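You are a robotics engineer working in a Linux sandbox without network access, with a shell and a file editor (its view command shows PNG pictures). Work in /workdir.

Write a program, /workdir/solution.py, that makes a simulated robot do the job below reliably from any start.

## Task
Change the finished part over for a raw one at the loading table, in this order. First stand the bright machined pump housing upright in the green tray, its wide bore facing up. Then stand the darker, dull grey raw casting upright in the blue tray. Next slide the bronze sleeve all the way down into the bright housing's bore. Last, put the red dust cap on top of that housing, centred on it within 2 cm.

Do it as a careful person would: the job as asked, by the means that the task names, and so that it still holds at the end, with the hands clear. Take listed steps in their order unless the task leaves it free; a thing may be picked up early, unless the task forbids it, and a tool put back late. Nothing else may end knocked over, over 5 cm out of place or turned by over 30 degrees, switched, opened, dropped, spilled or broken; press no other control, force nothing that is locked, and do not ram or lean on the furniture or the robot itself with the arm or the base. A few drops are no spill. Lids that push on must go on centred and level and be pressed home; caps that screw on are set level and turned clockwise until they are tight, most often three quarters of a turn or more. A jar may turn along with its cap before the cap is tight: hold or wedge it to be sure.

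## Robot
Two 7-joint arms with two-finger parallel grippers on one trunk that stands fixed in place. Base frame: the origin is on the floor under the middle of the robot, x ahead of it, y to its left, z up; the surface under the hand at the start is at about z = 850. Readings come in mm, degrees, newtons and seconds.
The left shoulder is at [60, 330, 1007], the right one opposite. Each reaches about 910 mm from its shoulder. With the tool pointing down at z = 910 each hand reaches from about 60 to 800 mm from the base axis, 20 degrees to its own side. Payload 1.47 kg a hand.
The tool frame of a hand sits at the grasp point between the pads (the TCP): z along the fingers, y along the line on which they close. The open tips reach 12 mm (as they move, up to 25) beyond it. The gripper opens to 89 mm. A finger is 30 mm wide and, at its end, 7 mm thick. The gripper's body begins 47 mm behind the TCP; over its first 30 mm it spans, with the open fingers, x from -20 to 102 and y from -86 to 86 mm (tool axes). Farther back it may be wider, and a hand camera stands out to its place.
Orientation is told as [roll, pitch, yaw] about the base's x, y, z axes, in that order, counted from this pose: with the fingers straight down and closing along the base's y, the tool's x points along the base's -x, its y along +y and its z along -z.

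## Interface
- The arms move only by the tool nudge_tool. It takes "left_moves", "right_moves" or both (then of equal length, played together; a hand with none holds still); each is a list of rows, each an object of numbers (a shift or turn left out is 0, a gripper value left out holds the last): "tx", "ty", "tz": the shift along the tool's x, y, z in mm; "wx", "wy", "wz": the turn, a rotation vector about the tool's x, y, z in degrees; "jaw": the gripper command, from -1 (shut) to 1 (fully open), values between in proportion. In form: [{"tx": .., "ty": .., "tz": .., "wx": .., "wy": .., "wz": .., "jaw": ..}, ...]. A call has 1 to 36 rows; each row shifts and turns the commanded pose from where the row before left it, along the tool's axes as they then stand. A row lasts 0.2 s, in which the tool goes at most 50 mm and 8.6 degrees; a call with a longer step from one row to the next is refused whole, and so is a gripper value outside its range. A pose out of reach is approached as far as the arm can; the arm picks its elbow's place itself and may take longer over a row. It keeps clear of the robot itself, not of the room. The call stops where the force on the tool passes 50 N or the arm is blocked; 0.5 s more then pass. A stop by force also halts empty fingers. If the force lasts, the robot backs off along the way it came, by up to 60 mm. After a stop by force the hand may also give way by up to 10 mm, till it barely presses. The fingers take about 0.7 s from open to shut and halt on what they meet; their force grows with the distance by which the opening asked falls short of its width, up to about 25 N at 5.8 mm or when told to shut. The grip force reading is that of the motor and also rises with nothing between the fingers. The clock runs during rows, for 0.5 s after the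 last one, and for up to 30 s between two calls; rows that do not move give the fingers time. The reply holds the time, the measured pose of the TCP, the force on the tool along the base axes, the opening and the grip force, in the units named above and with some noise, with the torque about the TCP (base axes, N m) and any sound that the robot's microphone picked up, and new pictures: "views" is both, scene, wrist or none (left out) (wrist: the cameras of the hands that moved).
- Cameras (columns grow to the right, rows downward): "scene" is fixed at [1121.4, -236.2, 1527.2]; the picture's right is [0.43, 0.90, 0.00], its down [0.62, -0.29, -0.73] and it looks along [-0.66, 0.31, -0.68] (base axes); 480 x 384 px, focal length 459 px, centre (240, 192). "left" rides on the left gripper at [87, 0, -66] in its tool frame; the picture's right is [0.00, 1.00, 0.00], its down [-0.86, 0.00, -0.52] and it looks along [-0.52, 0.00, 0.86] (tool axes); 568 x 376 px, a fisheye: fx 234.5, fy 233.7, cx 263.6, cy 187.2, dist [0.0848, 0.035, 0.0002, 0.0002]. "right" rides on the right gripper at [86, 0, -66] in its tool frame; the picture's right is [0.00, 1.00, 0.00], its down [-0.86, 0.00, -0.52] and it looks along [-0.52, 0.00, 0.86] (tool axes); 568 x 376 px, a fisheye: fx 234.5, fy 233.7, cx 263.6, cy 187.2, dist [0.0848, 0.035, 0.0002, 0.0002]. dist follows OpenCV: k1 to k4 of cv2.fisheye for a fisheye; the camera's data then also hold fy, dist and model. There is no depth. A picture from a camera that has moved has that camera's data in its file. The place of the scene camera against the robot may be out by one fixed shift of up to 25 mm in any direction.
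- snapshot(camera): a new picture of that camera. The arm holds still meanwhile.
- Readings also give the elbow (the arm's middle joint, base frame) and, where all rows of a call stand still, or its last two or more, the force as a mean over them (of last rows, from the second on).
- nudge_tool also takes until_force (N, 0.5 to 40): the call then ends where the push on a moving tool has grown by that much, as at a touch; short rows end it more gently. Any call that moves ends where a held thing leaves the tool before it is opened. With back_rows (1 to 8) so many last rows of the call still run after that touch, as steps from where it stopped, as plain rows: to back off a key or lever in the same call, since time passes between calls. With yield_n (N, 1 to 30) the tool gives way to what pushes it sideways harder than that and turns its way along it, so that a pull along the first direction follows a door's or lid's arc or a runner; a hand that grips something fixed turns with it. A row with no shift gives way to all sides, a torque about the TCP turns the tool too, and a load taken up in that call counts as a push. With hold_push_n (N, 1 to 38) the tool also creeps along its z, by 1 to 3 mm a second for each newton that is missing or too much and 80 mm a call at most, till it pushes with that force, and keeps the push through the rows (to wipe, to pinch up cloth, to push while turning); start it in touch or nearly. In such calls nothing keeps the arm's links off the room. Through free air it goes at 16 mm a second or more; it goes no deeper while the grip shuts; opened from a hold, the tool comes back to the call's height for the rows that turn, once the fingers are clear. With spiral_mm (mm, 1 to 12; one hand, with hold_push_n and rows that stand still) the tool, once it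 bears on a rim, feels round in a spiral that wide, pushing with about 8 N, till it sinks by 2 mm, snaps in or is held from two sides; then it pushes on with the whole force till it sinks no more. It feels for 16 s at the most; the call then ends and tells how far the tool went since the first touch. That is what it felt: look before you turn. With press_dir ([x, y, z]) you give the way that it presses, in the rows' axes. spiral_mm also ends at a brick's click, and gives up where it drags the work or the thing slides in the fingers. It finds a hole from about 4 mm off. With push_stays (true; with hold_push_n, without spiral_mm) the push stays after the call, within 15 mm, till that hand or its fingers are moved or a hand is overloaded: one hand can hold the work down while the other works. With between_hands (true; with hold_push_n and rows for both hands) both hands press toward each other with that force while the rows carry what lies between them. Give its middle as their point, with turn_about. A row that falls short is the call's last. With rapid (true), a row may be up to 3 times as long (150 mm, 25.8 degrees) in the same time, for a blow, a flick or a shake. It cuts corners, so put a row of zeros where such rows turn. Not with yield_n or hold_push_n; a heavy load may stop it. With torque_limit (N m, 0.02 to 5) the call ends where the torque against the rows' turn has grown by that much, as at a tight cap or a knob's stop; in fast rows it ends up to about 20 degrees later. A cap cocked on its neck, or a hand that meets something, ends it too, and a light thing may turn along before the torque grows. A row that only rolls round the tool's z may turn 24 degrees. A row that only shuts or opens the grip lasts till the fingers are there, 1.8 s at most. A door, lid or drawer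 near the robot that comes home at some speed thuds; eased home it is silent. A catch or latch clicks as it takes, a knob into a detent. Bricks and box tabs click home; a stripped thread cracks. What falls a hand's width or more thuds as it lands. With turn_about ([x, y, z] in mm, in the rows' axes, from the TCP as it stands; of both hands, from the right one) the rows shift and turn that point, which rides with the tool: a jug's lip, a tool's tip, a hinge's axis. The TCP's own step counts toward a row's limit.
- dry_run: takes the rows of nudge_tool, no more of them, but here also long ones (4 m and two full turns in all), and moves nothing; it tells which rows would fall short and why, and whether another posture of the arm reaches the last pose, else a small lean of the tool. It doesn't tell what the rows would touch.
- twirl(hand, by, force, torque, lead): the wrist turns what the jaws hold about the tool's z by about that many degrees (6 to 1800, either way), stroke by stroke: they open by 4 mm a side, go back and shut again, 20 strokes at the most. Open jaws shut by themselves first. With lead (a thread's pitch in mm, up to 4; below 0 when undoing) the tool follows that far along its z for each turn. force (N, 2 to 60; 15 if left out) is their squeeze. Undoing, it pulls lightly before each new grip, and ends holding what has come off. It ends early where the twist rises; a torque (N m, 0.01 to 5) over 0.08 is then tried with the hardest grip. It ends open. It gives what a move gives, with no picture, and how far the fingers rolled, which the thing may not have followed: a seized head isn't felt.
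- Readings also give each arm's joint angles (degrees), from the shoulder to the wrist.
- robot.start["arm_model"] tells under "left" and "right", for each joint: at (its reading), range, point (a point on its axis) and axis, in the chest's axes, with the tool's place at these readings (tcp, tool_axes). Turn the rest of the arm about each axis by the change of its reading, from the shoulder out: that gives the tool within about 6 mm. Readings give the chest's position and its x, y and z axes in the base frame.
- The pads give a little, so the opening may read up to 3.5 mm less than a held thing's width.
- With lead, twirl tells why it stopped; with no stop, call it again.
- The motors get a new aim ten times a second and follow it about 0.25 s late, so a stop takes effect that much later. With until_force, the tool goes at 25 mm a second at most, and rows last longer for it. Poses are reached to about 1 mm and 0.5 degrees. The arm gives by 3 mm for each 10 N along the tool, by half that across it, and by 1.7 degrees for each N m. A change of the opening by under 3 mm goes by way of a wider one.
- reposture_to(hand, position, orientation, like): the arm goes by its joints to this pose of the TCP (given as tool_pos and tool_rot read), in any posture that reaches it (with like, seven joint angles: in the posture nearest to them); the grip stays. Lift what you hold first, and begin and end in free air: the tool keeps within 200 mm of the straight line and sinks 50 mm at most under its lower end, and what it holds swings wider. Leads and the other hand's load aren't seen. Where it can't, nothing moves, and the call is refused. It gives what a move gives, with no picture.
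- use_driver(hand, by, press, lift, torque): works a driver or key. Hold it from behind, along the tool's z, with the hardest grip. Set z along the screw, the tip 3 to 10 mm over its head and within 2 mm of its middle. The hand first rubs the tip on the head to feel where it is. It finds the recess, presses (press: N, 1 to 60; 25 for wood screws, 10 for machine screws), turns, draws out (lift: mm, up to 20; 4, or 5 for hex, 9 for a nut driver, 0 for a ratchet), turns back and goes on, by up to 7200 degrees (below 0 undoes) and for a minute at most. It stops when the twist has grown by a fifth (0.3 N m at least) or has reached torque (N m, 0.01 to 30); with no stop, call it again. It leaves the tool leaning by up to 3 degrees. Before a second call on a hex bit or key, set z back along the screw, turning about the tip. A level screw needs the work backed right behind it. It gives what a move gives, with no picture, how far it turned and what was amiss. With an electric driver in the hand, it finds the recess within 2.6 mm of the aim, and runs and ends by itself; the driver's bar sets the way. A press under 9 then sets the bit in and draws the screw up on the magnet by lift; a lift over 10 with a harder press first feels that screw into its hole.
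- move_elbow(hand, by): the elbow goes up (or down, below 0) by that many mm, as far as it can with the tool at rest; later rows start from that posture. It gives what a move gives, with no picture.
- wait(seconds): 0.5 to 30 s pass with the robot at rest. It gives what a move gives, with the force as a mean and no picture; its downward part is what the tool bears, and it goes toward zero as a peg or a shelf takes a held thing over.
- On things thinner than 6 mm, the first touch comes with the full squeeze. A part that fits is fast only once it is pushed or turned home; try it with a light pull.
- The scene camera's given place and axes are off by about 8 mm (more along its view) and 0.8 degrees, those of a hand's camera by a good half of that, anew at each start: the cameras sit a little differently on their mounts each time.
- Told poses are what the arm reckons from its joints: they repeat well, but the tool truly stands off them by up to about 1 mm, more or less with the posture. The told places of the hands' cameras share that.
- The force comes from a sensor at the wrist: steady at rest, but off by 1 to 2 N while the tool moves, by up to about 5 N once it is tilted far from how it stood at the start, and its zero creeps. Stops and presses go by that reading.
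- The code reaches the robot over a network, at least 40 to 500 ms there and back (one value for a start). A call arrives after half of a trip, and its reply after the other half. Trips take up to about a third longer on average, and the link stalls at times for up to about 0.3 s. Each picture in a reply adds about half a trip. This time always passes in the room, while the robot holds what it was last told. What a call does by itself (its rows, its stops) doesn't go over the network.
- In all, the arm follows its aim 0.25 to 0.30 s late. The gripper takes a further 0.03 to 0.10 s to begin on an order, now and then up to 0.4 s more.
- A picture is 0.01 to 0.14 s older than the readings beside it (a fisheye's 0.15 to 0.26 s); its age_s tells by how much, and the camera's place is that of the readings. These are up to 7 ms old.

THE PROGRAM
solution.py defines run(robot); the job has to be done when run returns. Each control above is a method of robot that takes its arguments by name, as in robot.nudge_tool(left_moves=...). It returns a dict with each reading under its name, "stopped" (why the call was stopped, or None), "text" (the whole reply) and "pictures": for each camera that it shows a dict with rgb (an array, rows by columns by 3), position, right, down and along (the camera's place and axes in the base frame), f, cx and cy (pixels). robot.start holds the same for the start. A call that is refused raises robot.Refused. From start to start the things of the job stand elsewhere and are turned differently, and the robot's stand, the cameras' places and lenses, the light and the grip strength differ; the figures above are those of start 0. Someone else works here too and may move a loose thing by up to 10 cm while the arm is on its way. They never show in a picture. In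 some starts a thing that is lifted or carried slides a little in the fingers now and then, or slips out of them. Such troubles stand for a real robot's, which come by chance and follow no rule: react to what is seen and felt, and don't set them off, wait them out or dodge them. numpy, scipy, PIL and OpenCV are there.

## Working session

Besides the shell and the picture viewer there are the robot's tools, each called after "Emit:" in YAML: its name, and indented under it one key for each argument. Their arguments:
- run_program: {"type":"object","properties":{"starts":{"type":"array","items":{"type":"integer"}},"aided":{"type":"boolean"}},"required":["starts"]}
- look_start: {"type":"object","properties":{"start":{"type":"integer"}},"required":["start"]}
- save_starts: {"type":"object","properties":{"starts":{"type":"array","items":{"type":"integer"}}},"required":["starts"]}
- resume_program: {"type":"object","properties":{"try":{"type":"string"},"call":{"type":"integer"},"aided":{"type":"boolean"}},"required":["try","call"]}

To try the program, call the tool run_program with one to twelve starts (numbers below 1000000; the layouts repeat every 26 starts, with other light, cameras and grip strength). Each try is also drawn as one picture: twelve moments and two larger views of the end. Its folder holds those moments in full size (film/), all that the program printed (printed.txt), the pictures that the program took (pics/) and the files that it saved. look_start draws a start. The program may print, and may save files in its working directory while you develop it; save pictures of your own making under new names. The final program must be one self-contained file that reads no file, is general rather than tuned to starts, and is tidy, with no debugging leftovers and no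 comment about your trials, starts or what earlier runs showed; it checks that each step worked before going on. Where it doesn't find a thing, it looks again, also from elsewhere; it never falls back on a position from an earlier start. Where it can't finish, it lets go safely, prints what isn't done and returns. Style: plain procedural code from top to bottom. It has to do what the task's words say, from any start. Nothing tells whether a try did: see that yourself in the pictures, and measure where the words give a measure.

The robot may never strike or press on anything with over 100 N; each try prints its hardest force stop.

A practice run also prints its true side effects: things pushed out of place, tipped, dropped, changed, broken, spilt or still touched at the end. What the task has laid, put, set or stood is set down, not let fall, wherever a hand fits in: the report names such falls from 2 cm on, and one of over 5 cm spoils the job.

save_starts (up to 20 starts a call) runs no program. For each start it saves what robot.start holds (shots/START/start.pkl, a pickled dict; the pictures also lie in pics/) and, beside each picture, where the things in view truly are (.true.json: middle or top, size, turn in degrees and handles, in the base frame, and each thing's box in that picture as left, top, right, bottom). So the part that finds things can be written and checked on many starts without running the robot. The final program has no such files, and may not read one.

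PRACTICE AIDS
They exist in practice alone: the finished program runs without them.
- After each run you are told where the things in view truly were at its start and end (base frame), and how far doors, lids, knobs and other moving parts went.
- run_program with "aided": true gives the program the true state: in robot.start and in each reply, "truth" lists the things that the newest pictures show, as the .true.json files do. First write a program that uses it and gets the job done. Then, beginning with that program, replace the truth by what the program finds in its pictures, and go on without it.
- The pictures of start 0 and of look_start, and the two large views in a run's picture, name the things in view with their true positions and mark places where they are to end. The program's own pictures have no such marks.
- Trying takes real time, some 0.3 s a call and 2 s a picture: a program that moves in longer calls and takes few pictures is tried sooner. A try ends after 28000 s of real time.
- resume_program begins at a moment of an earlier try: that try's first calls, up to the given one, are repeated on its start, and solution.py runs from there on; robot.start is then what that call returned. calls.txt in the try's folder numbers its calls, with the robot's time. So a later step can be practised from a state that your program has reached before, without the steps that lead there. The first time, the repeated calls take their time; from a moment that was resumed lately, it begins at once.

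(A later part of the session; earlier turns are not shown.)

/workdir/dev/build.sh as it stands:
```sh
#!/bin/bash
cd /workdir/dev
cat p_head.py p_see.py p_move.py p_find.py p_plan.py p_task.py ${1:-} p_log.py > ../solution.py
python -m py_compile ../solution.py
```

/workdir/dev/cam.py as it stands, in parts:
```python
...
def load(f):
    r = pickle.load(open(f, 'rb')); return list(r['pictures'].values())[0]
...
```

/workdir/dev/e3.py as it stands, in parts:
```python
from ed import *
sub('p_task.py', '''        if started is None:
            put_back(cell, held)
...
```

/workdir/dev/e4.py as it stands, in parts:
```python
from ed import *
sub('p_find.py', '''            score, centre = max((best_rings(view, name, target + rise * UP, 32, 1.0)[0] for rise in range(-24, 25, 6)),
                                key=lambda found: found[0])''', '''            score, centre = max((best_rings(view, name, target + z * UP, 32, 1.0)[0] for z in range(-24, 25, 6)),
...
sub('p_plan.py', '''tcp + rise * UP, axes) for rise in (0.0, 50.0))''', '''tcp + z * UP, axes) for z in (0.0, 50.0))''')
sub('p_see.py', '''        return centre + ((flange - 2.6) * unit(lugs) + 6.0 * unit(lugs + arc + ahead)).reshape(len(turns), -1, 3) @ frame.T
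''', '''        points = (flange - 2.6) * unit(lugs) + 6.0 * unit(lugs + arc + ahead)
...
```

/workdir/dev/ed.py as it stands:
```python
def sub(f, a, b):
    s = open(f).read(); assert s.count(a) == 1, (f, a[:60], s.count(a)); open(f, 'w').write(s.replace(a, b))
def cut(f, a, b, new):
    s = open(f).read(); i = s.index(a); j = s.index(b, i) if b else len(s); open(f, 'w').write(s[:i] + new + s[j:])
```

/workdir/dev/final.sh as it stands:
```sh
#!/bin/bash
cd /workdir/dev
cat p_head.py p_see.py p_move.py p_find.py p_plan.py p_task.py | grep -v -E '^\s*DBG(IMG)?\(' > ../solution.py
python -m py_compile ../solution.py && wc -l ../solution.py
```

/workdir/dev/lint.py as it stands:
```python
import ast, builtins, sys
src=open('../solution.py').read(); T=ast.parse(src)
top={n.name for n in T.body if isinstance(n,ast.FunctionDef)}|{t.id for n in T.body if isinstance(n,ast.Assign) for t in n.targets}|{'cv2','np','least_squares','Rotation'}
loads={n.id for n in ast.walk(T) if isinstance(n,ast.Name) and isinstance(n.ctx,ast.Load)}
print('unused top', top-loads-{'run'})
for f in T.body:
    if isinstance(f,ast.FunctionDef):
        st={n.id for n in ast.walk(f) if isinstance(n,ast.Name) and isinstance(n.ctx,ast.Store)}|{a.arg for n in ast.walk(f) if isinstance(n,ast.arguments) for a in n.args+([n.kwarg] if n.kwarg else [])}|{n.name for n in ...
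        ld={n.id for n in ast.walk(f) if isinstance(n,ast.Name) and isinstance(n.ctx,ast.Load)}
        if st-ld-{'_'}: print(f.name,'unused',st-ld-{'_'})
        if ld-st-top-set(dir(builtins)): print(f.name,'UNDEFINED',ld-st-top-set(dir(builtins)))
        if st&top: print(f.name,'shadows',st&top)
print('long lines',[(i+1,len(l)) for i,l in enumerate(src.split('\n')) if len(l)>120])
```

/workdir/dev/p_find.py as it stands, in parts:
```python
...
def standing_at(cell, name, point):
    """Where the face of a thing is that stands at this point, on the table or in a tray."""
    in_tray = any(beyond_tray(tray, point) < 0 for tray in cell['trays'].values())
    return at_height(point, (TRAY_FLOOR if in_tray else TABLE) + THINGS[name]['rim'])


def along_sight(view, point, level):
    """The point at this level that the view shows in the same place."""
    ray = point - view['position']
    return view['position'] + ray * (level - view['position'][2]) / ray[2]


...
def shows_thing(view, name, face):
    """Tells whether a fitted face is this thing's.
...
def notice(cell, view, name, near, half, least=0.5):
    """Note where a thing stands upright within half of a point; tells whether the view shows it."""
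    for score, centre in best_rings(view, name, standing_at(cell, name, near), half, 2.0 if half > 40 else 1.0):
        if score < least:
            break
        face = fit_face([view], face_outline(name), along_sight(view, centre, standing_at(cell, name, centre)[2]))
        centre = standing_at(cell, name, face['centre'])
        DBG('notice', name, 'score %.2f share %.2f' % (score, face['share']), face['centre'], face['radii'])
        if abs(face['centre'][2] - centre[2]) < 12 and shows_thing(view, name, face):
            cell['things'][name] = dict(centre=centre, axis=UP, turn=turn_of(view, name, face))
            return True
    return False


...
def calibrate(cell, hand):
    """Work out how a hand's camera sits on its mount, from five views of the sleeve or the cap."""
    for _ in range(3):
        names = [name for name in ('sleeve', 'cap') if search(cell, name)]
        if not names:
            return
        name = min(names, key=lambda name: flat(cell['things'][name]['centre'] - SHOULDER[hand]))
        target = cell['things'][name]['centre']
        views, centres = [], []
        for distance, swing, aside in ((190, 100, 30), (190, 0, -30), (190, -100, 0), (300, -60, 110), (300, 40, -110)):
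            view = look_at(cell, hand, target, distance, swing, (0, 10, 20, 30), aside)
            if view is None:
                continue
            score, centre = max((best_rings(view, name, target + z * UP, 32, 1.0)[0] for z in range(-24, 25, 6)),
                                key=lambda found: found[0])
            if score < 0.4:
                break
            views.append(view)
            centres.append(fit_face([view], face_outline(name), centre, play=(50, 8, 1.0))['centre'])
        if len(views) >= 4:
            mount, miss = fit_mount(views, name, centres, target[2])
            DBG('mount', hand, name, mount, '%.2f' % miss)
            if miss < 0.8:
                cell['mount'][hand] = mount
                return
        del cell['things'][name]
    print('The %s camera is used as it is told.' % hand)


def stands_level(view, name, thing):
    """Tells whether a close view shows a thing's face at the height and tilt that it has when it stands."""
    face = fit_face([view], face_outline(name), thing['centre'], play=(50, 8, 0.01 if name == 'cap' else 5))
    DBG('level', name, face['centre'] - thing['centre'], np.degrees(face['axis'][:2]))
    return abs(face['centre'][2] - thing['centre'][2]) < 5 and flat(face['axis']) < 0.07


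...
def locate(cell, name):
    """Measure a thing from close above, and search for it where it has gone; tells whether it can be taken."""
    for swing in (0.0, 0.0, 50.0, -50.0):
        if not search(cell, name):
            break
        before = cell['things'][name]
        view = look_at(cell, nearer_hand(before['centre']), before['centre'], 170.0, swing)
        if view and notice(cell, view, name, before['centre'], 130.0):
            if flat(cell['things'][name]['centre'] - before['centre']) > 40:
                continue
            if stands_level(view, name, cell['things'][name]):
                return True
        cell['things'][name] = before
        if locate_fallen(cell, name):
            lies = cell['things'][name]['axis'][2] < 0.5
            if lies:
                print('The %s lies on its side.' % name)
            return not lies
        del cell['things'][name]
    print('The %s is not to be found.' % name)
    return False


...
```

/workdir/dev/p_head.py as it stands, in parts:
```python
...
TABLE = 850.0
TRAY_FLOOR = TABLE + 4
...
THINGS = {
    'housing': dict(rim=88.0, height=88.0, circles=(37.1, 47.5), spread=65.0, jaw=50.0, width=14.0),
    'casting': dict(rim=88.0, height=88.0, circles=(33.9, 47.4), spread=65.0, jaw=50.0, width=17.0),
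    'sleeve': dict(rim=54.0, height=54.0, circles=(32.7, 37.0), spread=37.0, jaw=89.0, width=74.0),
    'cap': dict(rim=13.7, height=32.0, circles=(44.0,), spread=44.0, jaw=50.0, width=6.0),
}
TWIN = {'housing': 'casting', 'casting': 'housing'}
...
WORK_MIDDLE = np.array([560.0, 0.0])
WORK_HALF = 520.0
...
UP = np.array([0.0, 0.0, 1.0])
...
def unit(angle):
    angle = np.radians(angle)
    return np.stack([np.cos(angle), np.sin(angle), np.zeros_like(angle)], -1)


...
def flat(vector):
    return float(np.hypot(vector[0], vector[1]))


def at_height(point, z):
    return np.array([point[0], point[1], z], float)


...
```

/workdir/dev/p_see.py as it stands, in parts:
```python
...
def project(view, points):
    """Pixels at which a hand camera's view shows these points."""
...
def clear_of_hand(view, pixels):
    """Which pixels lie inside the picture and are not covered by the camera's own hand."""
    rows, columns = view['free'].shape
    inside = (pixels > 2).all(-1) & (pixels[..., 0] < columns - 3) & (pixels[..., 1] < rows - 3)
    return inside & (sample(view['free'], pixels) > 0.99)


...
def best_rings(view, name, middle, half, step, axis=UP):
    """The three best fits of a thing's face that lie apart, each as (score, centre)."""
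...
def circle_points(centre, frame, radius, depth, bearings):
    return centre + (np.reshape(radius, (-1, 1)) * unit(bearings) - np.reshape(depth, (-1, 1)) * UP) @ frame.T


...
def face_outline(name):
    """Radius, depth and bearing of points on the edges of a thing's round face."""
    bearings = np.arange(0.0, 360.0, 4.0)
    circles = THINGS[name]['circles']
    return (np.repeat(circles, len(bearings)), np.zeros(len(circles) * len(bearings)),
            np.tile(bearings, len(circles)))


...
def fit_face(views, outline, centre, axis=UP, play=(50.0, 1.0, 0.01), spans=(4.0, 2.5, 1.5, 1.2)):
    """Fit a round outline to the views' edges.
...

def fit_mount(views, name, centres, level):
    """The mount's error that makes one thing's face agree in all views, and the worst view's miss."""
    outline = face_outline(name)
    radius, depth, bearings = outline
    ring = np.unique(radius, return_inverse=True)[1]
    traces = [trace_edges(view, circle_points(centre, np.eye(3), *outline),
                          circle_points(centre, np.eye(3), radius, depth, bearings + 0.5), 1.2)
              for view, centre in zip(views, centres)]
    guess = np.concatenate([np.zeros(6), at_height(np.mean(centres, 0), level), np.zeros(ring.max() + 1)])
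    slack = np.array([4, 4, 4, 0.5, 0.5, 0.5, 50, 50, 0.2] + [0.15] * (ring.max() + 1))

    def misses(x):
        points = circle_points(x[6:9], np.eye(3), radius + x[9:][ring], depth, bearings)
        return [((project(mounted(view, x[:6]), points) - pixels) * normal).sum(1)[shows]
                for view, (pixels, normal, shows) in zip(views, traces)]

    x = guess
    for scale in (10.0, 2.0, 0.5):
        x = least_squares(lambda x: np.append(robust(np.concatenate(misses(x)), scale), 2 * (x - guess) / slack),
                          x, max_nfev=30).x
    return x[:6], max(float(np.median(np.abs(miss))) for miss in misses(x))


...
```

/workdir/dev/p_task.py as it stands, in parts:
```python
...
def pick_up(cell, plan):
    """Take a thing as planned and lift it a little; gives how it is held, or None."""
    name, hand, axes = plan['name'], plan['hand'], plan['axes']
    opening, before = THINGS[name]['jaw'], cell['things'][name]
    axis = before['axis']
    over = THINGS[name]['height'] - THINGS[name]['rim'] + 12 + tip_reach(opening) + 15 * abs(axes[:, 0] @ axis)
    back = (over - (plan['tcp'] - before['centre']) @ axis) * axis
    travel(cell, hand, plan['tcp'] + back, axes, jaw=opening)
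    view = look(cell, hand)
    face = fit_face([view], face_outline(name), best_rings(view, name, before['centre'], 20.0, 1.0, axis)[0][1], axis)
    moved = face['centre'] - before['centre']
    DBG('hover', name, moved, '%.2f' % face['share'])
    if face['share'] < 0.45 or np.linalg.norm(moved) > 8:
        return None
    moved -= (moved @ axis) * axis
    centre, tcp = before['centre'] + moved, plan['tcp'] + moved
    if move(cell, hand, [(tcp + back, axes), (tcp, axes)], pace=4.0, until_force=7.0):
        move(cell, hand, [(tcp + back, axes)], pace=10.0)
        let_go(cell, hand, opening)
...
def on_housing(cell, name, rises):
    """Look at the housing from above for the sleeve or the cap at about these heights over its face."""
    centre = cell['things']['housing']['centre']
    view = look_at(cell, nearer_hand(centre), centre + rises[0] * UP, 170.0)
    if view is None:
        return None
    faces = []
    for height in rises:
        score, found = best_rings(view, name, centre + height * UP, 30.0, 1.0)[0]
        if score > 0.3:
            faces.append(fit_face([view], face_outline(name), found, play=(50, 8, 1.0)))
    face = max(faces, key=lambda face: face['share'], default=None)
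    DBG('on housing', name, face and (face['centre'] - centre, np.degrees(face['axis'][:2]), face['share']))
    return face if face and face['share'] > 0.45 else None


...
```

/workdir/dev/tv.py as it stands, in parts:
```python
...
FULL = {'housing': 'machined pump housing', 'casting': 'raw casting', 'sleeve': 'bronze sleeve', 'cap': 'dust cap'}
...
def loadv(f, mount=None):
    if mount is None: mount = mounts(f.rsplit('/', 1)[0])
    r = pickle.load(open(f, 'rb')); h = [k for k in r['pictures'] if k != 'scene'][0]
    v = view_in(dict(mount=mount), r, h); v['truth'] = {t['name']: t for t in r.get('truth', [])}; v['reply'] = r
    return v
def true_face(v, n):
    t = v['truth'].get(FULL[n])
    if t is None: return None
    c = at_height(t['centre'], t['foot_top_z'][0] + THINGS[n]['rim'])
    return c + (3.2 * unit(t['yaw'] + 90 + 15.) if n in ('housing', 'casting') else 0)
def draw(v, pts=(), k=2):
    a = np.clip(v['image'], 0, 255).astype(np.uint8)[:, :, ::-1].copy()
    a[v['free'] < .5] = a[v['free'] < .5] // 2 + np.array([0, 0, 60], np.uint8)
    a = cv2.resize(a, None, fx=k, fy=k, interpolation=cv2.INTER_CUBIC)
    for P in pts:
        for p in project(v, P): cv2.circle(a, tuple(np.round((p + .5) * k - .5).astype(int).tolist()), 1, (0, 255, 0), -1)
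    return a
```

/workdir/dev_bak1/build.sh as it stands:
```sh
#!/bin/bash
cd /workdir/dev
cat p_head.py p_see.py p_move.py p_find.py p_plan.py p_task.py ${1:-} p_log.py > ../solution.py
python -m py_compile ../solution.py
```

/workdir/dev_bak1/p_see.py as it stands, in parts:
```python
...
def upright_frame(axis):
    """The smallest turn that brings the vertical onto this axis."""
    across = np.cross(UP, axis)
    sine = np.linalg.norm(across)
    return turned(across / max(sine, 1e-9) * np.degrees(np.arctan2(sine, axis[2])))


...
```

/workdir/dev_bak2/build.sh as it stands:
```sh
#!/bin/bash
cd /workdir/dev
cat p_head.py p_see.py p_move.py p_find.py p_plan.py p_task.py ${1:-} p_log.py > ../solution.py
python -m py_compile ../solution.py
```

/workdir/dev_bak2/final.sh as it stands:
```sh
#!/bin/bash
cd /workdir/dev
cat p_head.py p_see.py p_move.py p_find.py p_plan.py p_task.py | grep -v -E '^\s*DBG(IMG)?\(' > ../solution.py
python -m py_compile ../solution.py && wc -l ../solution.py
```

```bash
cd /workdir/dev; cat > ds.py <<'E'
exec(open('tv.py').read())
import os
LAY={}
for s in range(26):
    T={}
    for cam in ('scene','left','right'):
        j=json.load(open('../shots/%d/pics/000_%s.true.json'%(s,cam)))
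        for t in (j if isinstance(j,list) else j.get('things',j.get('truth'))): T[t['name']]=t
    LAY[s]={n:np.array(T[f]['centre'],float) for n,f in FULL.items() if f in T}
rows=[]
for d in sorted(glob.glob('../runs/0*')):
    run=int(d.split('/')[-1][:3]); st=int(d.split('start')[-1])
    if run<14 or not os.path.exists(d+'/trace.txt'): continue
    L=open(d+'/trace.txt').read().split('\n')
    calib=[i for i,l in enumerate(L) if '# mount' in l]
    picked=False
    for i,l in enumerate(L):
        if 'set_jaw<pick_up<bring' in l or 'dropped' in l or 'left the tool' in l: break
        m=re.match(r'(\d+) t\d+ (look<look_at<(search|locate<fit_s|locate<bring)\S*)',l)
        if m and os.path.exists(d+'/v%03d.pkl'%int(m.group(1))):
            rows.append((d+'/v%03d.pkl'%int(m.group(1)), 'far' if 'search' in m.group(2) else 'near', len(calib)>1 and i>calib[-1], LAY[st%26], st))
seen=set(); out=[]
for r in rows:
    k=(r[4],r[0][-8:]) if r[1]=='far' else (r[4],r[0])
    if k not in seen: seen.add(k); out.append(r)
pickle.dump(out,open('ds.pkl','wb')); print(len(out), sum('far'==r[1] for r in out))
E
python ds.py; cat > ev.py <<'E'
exec(open('tv.py').read())
from multiprocessing import Pool
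cv2.setNumThreads(1)
def one(r):
    f,kind,cal,lay,st=r
    try: v=loadv(f, None if cal else {})
    except Exception as e: return []
    out=[]
    for name in (('sleeve','cap') if kind=='far' else ('sleeve',)):
        t=true_face(v,name); P=at_height(lay[name],TABLE+THINGS[name]['rim']) if t is None else t
        ring=circle_points(P,np.eye(3),37,0,np.arange(0,360,10.)); vis=clear_of_hand(v,project(v,ring)).mean()
        near,half=(at_height(WORK_MIDDLE,TABLE),WORK_HALF) if kind=='far' else (P+[3.3,-2.6,0],130)
        for k,(score,c) in enumerate(best_rings(v,name,at_height(near,P[2]),half,2.0)):
            if score<0.25: break
            face=fit_face([v],face_outline(name),c)
            out.append((f,kind,name,k,vis,np.linalg.norm(P-v['position']),score,flat(c-P),flat(face['centre']-P),face['share']))
        if not any(o[2]==name for o in out): out.append((f,kind,name,0,vis,np.linalg.norm(P-v['position']),0,999,999,0))
    return out
if __name__=='__main__':
    R=pickle.load(open('ds.pkl','rb'))
    with Pool(2) as p: O=[o for os_ in p.map(one,R) for o in os_]
    pickle.dump(O,open('ev.pkl','wb'))
    for kind,name in (('far','sleeve'),('far','cap'),('near','sleeve')):
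        A=[o for o in O if o[1]==kind and o[2]==name]
        tp=[o for o in A if o[7]<25]; fp=[o for o in A if o[7]>=60 and o[6]>0]
        print(kind,name,'true hits',len(tp),'score pct',np.percentile([o[6] for o in tp if o[4]>.95],[0,5,25,50]),'share pct',np.percentile([o[9] for o in tp if o[4]>.95],[0,5,25,50]))
        print('  false',len(fp),'top',[(round(o[6],2),round(o[9],2),o[0][8:]) for o in sorted(fp,key=lambda o:-o[6])[:6]])
        if kind=='near': print('  err', [(round(o[7],1),round(o[8],1),round(o[9],2),o[0][8:]) for o in tp if o[8]>2 or o[9]<.6])
E
time python ev.py
```

```text
209 125
far sleeve true hits 107 score pct [0.55 0.64 0.78 0.83] share pct [0.29 0.34 0.39 0.47]
  false 22 top [(0.51, 0.32, '026_start106/v130.pkl'), (0.48, 0.31, '020_start15/v084.pkl'), (0.46, 0.27, '026_start106/v052.pkl'), (0.46, 0.29, '026_start106/v018.pkl'), (0.39, 0.29, '020_start18/v006.pkl'), (0.35, 0.27, '018_start2/v008.pkl')]
far cap true hits 119 score pct [0.25 0.38 0.9  0.93] share pct [0.09 0.36 0.86 0.92]
  false 0 top []
near sleeve true hits 68 score pct [0.47 0.5  0.63 0.71] share pct [0.19 0.24 0.73 0.78]
  false 7 top [(0.44, 0.18, '021_start23/v087.pkl'), (0.4, 0.22, '018_start1/v072.pkl'), (0.36, 0.19, '021_start8/v108.pkl'), (0.35, 0.16, '020_start18/v076.pkl'), (0.32, 0.22, '018_start2/v080.pkl'), (0.32, 0.23, '018_start9/v076.pkl')]
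  err [(3.5, 8.6, 0.43, '016_start0/v072.pkl'), (0.9, 6.2, 0.61, '018_start1/v072.pkl'), (3.6, 2.3, 0.51, '018_start7/v072.pkl'), (1.4, 3.3, 0.68, '018_start9/v076.pkl'), (4.3, 5.6, 0.27, '018_start9/v079.pkl'), (4.8, 5.0, 0.25, '018_start9/v083.pkl'), (4.8, 4.1, 0.19, '020_start13/v073.pkl'), (1.9, 2.0, 0.51, '020_start20/v118.pkl'), (1.4, 2.1, 0.85, '020_start3/v072.pkl'), (3.0, 4.7, 0.29, '021_start10/v079.pkl'), (1.4, 4.3, 0.67, '021_start19/v072.pkl'), (3.7, 2.4, 0.59, '021_start23/v087.pkl'), (4.8, 5.0, 0.19, '021_start25/v097.pkl'), (4.8, 5.0, 0.24, '021_start25/v101.pkl'), (4.8, 4.6, 0.24, '026_start107/v073.pkl')]
real	0m32.032s
user	0m55.635s
sys	0m3.588s
```

```bash
cd /workdir/dev; grep -h '# hover sleeve' ../runs/02*/trace.txt | awk '{print $NF}' | sort -n | head -14 | tr '\n' ' '; grep -h '# hover sleeve' ../runs/02*/trace.txt | wc -l; grep -h '# hover cap' ../runs/02*/trace.txt | awk '{print $NF}' | sort -n | head -8 | tr '\n' ' '; echo; grep -h '# on housing sleeve' ../runs/02*/trace.txt | awk '{print substr($NF,1,4)}' | sort -n | head -12 | tr '\n' ' '; echo; cat > ev2.py <<'E'
exec(open('tv.py').read())
from multiprocessing import Pool
cv2.setNumThreads(1)
def one(r):
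    f,kind,cal,lay,st=r
    v=loadv(f); name='sleeve'
    t=true_face(v,name); P=at_height(lay[name],904) if t is None else t
    out=[]
    for off in ([3.3,-2.6,0],[-1.2,.9,0]):
        score,c=best_rings(v,name,P+off,130,2.0)[0]
        if flat(c-P)>25: return []
        row=[]
        fa=fit_face([v],face_outline(name),c); row.append((flat(fa['centre']-P),fa['share'],score))
        s2,c2=best_rings(v,name,c,10,1.0)[0]
        fb=fit_face([v],face_outline(name),c2); row.append((flat(fb['centre']-P),fb['share'],s2))
        fc=max([fa]+[fit_face([v],face_outline(name),c+4*unit(a)) for a in (0.,90.,180.,270.)],key=lambda f:f['share']); row.append((flat(fc['centre']-P),fc['share'],score))
        fd=fit_face([v],face_outline(name),c,spans=(7.,4.,2.5,1.5,1.2)); row.append((flat(fd['centre']-P),fd['share'],score))
        out.append((f,row))
    return out
if __name__=='__main__':
    R=[r for r in pickle.load(open('ds.pkl','rb')) if r[1]=='near']
    with Pool(2) as p: O=[o for os_ in p.map(one,R) for o in os_]
    A=np.array([o[1] for o in O]); print(A.shape)
    for k in range(4): print(k,'err>2.5',(A[:,k,0]>2.5).sum(),'share<.45',(A[:,k,1]<.45).sum(),'share pct',np.percentile(A[:,k,1],[0,5,25]),'score',np.percentile(A[:,k,2],[0,5,25]))
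    for o in O:
        if o[1][1][0]>2.5 or o[1][1][1]<.5: print(o[0][8:],np.array(o[1])[:,:2].ravel())
E
python ev2.py
```

```text
0.53 0.62 0.65 0.65 0.68 0.69 0.72 0.72 0.72 0.72 0.73 0.73 0.74 0.75 39
0.11 0.74 0.80 0.82 0.84 0.88 0.88 0.88 
0.78 0.81 0.83 0.83 0.85 0.85 0.86 0.86 0.87 0.87 0.87 0.87 
(136, 4, 3)
0 err>2.5 23 share<.45 15 share pct [0.19 0.25 0.7 ] score [0.31 0.47 0.62]
1 err>2.5 16 share<.45 10 share pct [0.18 0.28 0.72] score [0.32 0.49 0.68]
2 err>2.5 9 share<.45 0 share pct [0.48 0.59 0.75] score [0.31 0.47 0.62]
3 err>2.5 17 share<.45 11 share pct [0.17 0.33 0.73] score [0.31 0.47 0.62]
016_start0/v072.pkl [8.6  0.43 8.6  0.43 8.58 0.48 8.72 0.45]
016_start0/v072.pkl [8.61 0.48 6.19 0.42 8.61 0.48 8.68 0.45]
018_start1/v072.pkl [6.21 0.61 6.11 0.61 6.21 0.61 6.05 0.62]
018_start1/v072.pkl [6.05 0.6  6.11 0.59 5.95 0.62 6.15 0.6 ]
018_start7/v072.pkl [5.81 0.46 2.24 0.5  2.04 0.51 5.98 0.45]
018_start9/v076.pkl [3.3  0.68 3.51 0.67 3.3  0.68 3.62 0.68]
018_start9/v076.pkl [3.68 0.67 3.73 0.65 3.68 0.67 3.44 0.65]
018_start9/v079.pkl [5.57 0.27 5.57 0.27 0.43 0.77 5.4  0.28]
018_start9/v079.pkl [4.6  0.24 5.6  0.28 0.43 0.78 0.42 0.77]
018_start9/v083.pkl [4.99 0.25 4.9  0.26 0.56 0.79 0.56 0.79]
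018_start9/v083.pkl [5.01 0.25 4.89 0.25 0.57 0.79 0.56 0.8 ]
020_start13/v073.pkl [4.07 0.19 4.4  0.22 0.24 0.84 0.25 0.84]
021_start19/v072.pkl [4.28 0.67 4.3  0.65 4.33 0.68 4.28 0.65]
021_start19/v072.pkl [4.36 0.65 4.21 0.65 4.4  0.67 4.19 0.65]
021_start8/v115.pkl [0.72 0.79 4.97 0.18 0.72 0.79 0.72 0.79]
021_start8/v115.pkl [0.71 0.8  4.77 0.19 0.71 0.8  0.71 0.79]
026_start101/v071.pkl [0.24 0.84 3.54 0.19 0.24 0.84 0.24 0.83]
```

```bash
cd /workdir/dev; grep -h '# mount' ../runs/02[0-6]*/trace.txt | awk '{print $4, $NF}' | sort -k2 -n | tail -12 | tr '\n' ';'; grep -h '# mount' ../runs/02[0-6]*/trace.txt | awk '{print $4}' | sort | uniq -c; for d in ../runs/026*; do echo -n "$(grep -c 'look<look_at<calibrate' $d/trace.txt)/$(grep -c 'look<look_at<search' $d/trace.txt) "; done; cat > t1.py <<'E'
exec(open('tv.py').read())
tiles=[]
for f in ('016_start0/v072','018_start1/v072','021_start19/v072'):
    v=loadv('../runs/'+f+'.pkl'); P=true_face(v,'sleeve'); px=project(v,P)
    print(f,P,v['truth']['bronze sleeve'], v['position'])
    a=draw(v,[circle_points(P,np.eye(3),37,0,np.arange(0,360,10.))],2)
    tiles.append(cv2.getRectSubPix(a,(400,400),tuple((2*px).tolist())))
cv2.imwrite('/tmp/a.png',np.hstack(tiles))
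E
python t1.py
```

```text
sleeve 0.42;sleeve 0.43;sleeve 0.43;sleeve 0.44;sleeve 0.45;sleeve 0.48;sleeve 0.49;sleeve 0.52;sleeve 0.71;sleeve 0.76;sleeve 0.81;sleeve 0.85;     64 cap
     62 sleeve
10/4 10/1 10/7 10/1 10/1 10/1 10/23 10/1 10/1 10/2 10/1 10/1 016_start0/v072 [ 381. -125.  904.] {'name': 'bronze sleeve', 'centre': [381.0, -125.0, 877.0], 'size': [74.0, 74.0, 54.0], 'yaw': 87.0, 'tilt': 0, 'foot_top_z': [850.0, 904.0]} [ 680.61  168.97 1110.69]
018_start1/v072 [ 345. -179.  904.] {'name': 'bronze sleeve', 'centre': [345.0, -179.0, 877.0], 'size': [74.0, 74.0, 54.0], 'yaw': 98.0, 'tilt': 0, 'foot_top_z': [850.0, 904.0]} [ 629.3    51.26 1116.01]
021_start19/v072 [ 377. -192.  904.] {'name': 'bronze sleeve', 'centre': [377.0, -192.0, 877.0], 'size': [74.0, 74.0, 54.0], 'yaw': -113.0, 'tilt': 0, 'foot_top_z': [850.0, 904.0]} [ 681.35   83.75 1107.87]
```

View /tmp/a.png

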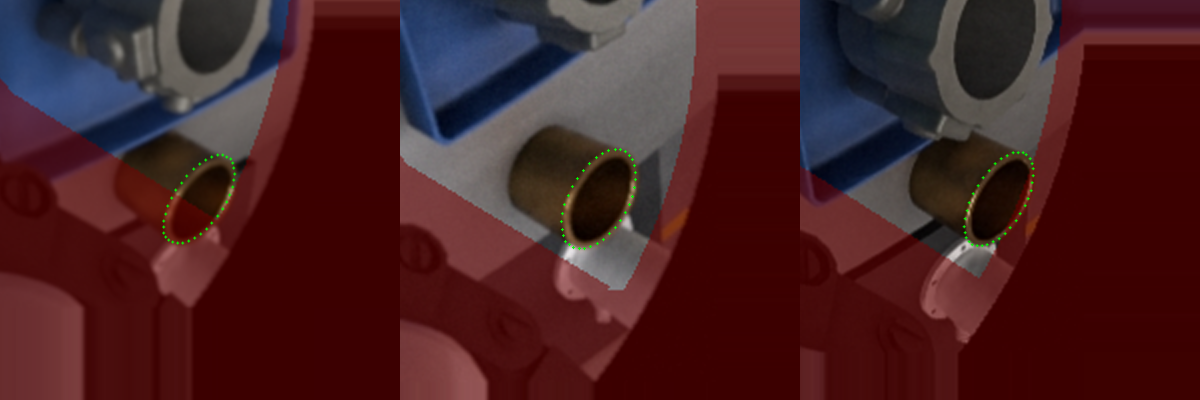

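```bash
cd /workdir/dev; cat > e5.py <<'E'
from ed import *
sub('p_see.py', '''def fit_mount(''', '''def best_face(view, name, centre, axis=UP, play=(50.0, 1.0, 0.01)):
    """The best of five fits round a rough centre, since a thin rim's two edges are easily mixed up."""
    guesses = [centre, *circle_points(centre, upright_frame(axis), 4.0, 0.0, 90.0 * np.arange(4))]
    return max((fit_face([view], face_outline(name), guess, axis, play) for guess in guesses),
               key=lambda face: face['share'])


def fit_mount(''')
sub('p_find.py', '''        face = fit_face([view], face_outline(name), along_sight(view, centre, standing_at(cell, name, centre)[2]))
''', '''        face = best_face(view, name, along_sight(view, centre, standing_at(cell, name, centre)[2]))
''')
sub('p_find.py', '''    """Note where a thing stands upright within half of a point; tells whether the view shows it."""
''', '''    """Note where a thing stands upright within half of a point; tells whether the view shows it.

    From afar the two edges of the sleeve's rim blur into one; there its ring and colour have to do.
    """
''')
sub('p_find.py', '''        if abs(face['centre'][2] - centre[2]) < 12 and shows_thing(view, name, face):
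''', '''        blurred = name == 'sleeve' and score > 0.6 and np.linalg.norm(centre - view['position']) > 330
        if abs(face['centre'][2] - centre[2]) < 12 and (blurred or shows_thing(view, name, face)):
''')
sub('p_find.py', '''            centres.append(fit_face([view], face_outline(name), centre, play=(50, 8, 1.0))['centre'])
''', '''            centres.append(best_face(view, name, centre, play=(50, 8, 1.0))['centre'])
''')
sub('p_find.py', '''flat(face['axis']) < 0.07
''', '''flat(face['axis']) < (0.07 if name in TWIN else 0.2)
''')
sub('p_find.py', '''        if view and notice(cell, view, name, before['centre'], 130.0):''', '''        if view and notice(cell, view, name, before['centre'], 130.0, 0.4):''')
sub('p_task.py', '''    face = fit_face([view], face_outline(name), best_rings(view, name, before['centre'], 20.0, 1.0, axis)[0][1], axis)
''', '''    face = best_face(view, name, best_rings(view, name, before['centre'], 20.0, 1.0, axis)[0][1], axis)
''')
sub('p_task.py', '''            faces.append(fit_face([view], face_outline(name), found, play=(50, 8, 1.0)))
''', '''            faces.append(best_face(view, name, found, play=(50, 8, 1.0)))
''')
E
python e5.py
cat > ev3.py <<'E'
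# notice() for all names on aided views with truth: false accepts / misses
exec(open('tv.py').read())
import os
from multiprocessing import Pool
cv2.setNumThreads(1)
def DBG(*a): pass
def one(r):
    f,kind,cal=r
    v=loadv(f, None if cal else {}); out=[]
    trays={}
    for c in ('green','blue'):
        t=v['truth'].get(c+' parts tray')
        if t: trays[c]=dict(middle=np.array(t['top'],float),axes=np.eye(3))
    TF={n:true_face(v,n) for n in FULL}
    tilt={n:v['truth'][FULL[n]].get('tilt') for n in FULL if TF[n] is not None}
    if kind=='near':
        sight=v['position']+v['axes'][:,2]*170
        cands=[n for n in FULL if TF[n] is not None and np.linalg.norm(TF[n]-sight)<60]
        if not cands: return []
        near=TF[cands[0]]; names=[cands[0]]+([TWIN[cands[0]]] if cands[0] in TWIN else [])
    else: names=list(FULL)
    for name in names:
        cell=dict(things={},trays=trays)
        t0=time.process_time()
        ok=notice(cell,v,name,at_height(WORK_MIDDLE,TABLE),WORK_HALF,0.7 if name=='cap' else 0.55) if kind=='far' else notice(cell,v,name,near+[3,-2,0],130.,0.4)
        P=TF[name]
        vis=0 if P is None else clear_of_hand(v,project(v,circle_points(P,np.eye(3),45,0,np.arange(0,360,10.)))).mean()
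        err=flat(cell['things'][name]['centre']-P) if ok and P is not None else 999
        lev=stands_level(v,name,cell['things'][name]) if ok and kind=='near' else None
        out.append((f,kind,name,name==names[0] or kind=='far',vis,ok,err,lev,tilt.get(name),time.process_time()-t0, None if P is None else P[2]))
    return out
if __name__=='__main__':
    R=[]
    for d in sorted(glob.glob('../runs/02[01245]*')+glob.glob('../runs/018*')):
        if not os.path.exists(d+'/trace.txt'): continue
        L=open(d+'/trace.txt').read().split('\n'); calib=[i for i,l in enumerate(L) if '# mount' in l]
        for i,l in enumerate(L):
            m=re.match(r'(\d+) t\d+ look<look_at<(search|locate<)',l)
            if m and os.path.exists(d+'/v%03d.pkl'%int(m.group(1))): R.append((d+'/v%03d.pkl'%int(m.group(1)),'far' if m.group(2)=='search' else 'near',len(calib)>1 and i>calib[-1]))
    with Pool(2) as p: O=[o for os_ in p.map(one,R) for o in os_]
    pickle.dump(O,open('ev3.pkl','wb'))
    for kind in ('far','near'):
        for name in FULL:
            A=[o for o in O if o[1]==kind and o[2]==name]
            want=[o for o in A if o[3] and o[4]>.95 and (o[8] or 0)<3 and o[10]<TRAY_FLOOR+THINGS[name]['rim']+4]
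            print(kind,name,'n',len(want),'missed',sum(not o[5] for o in want),'notlevel',sum(o[7] is not None and not o[7] for o in want),'false',[(o[0][8:],round(o[6])) for o in A if o[5] and o[6]>(30 if kind=='far' else 4)][:6],'t %.1f'%np.mean([o[9] for o in A]))
            if kind=='near': print('    ',[o[0][8:] for o in want if not o[5] or not o[7]][:8])
E
time python ev3.py
```

```text
far housing n 206 missed 13 notlevel 0 false [('020_start11/v104.pkl', 264), ('020_start11/v116.pkl', 231), ('020_start11/v128.pkl', 264), ('020_start11/v140.pkl', 232), ('020_start11/v146.pkl', 263), ('020_start11/v158.pkl', 232)] t 0.4
far casting n 222 missed 0 notlevel 0 false [] t 0.4
far sleeve n 110 missed 8 notlevel 0 false [] t 0.3
far cap n 210 missed 56 notlevel 0 false [] t 0.2
near housing n 108 missed 2 notlevel 0 false [] t 0.3
     ['020_start11/v101.pkl', '020_start11/v187.pkl']
near casting n 4 missed 0 notlevel 0 false [] t 0.3
     []
near sleeve n 53 missed 0 notlevel 0 false [] t 0.4
     []
near cap n 54 missed 0 notlevel 0 false [] t 0.1
     []
real	4m45.196s
user	8m58.076s
sys	0m15.833s
```

```bash
cd /workdir/dev; cat > t2.py <<'E'
exec(open('tv.py').read())
O=pickle.load(open('ev3.pkl','rb'))
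import collections
C=collections.defaultdict(list)
for o in O:
    if o[1]=='far' and o[2]=='cap' and o[4]>.95 and (o[8] or 0)<3 and o[10]<875:
        v=pickle.load(open(o[0],'rb')); h=[k for k in v['pictures']][0]
        t=[t for t in v['truth'] if t['name']=='dust cap'][0]
        d=flat(np.array(t['centre'])-v['pictures'][h]['position'])
        C[int(d//100)].append(o[5]); 
        if not o[5] and d<350: print(o[0][8:],round(d),t['centre'],t['tilt'])
print({k:(sum(v),len(v)) for k,v in sorted(C.items())})
E
python t2.py | tail -14; sed -i "s/look<look_at<(search|locate<)'/look<look_at<(locate )'/" ev3.py; time python ev3.py 2>&1 | grep -A1 '^near [hc][oa][us]'
```

```text
018_start7/v124.pkl 334 [630.0, 218.0, 870.0] 0
{0: (8, 8), 1: (34, 34), 2: (54, 54), 3: (46, 54), 4: (12, 26), 5: (0, 10), 6: (0, 22), 7: (0, 1), 8: (0, 1)}
near housing n 103 missed 0 notlevel 0 false [] t 0.3
     []
near casting n 105 missed 0 notlevel 0 false [] t 0.3
     []
real	1m5.901s
user	2m7.113s
sys	0m1.008s
```

```bash
cd /workdir/dev; ./final.sh; python lint.py; ./build.sh; cat > st.py <<'E'
import sys,glob,re
for d in sorted(glob.glob('../runs/%s*'%sys.argv[1])):
    T=open(d+'/trace.txt').read(); c=lambda p: len(re.findall(p,T))
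    print(d[12:], 'search',c('look<look_at<search'),'calib',c('look<look_at<calibrate'),'mount',re.findall(r'# mount \w+ (\w).*\] (\S+)',T),'picks',c('set_jaw<pick_up'),'hover',c('# hover'),'fallen',c('look<look_at<locate_fallen'),'face',c('# on face'),'slid',c('# slid'),'low',re.findall(r'# lowered \w+ short (\S+)',T),'press',re.findall(r'# pressed home (\S+)',T),'cap',re.findall(r'# cap short (\S+)',T),open(d+'/printed.txt').read().strip().replace('\n','|')[-120:])
E
```

```text
1386 ../solution.py
unused top set()
long lines []
```

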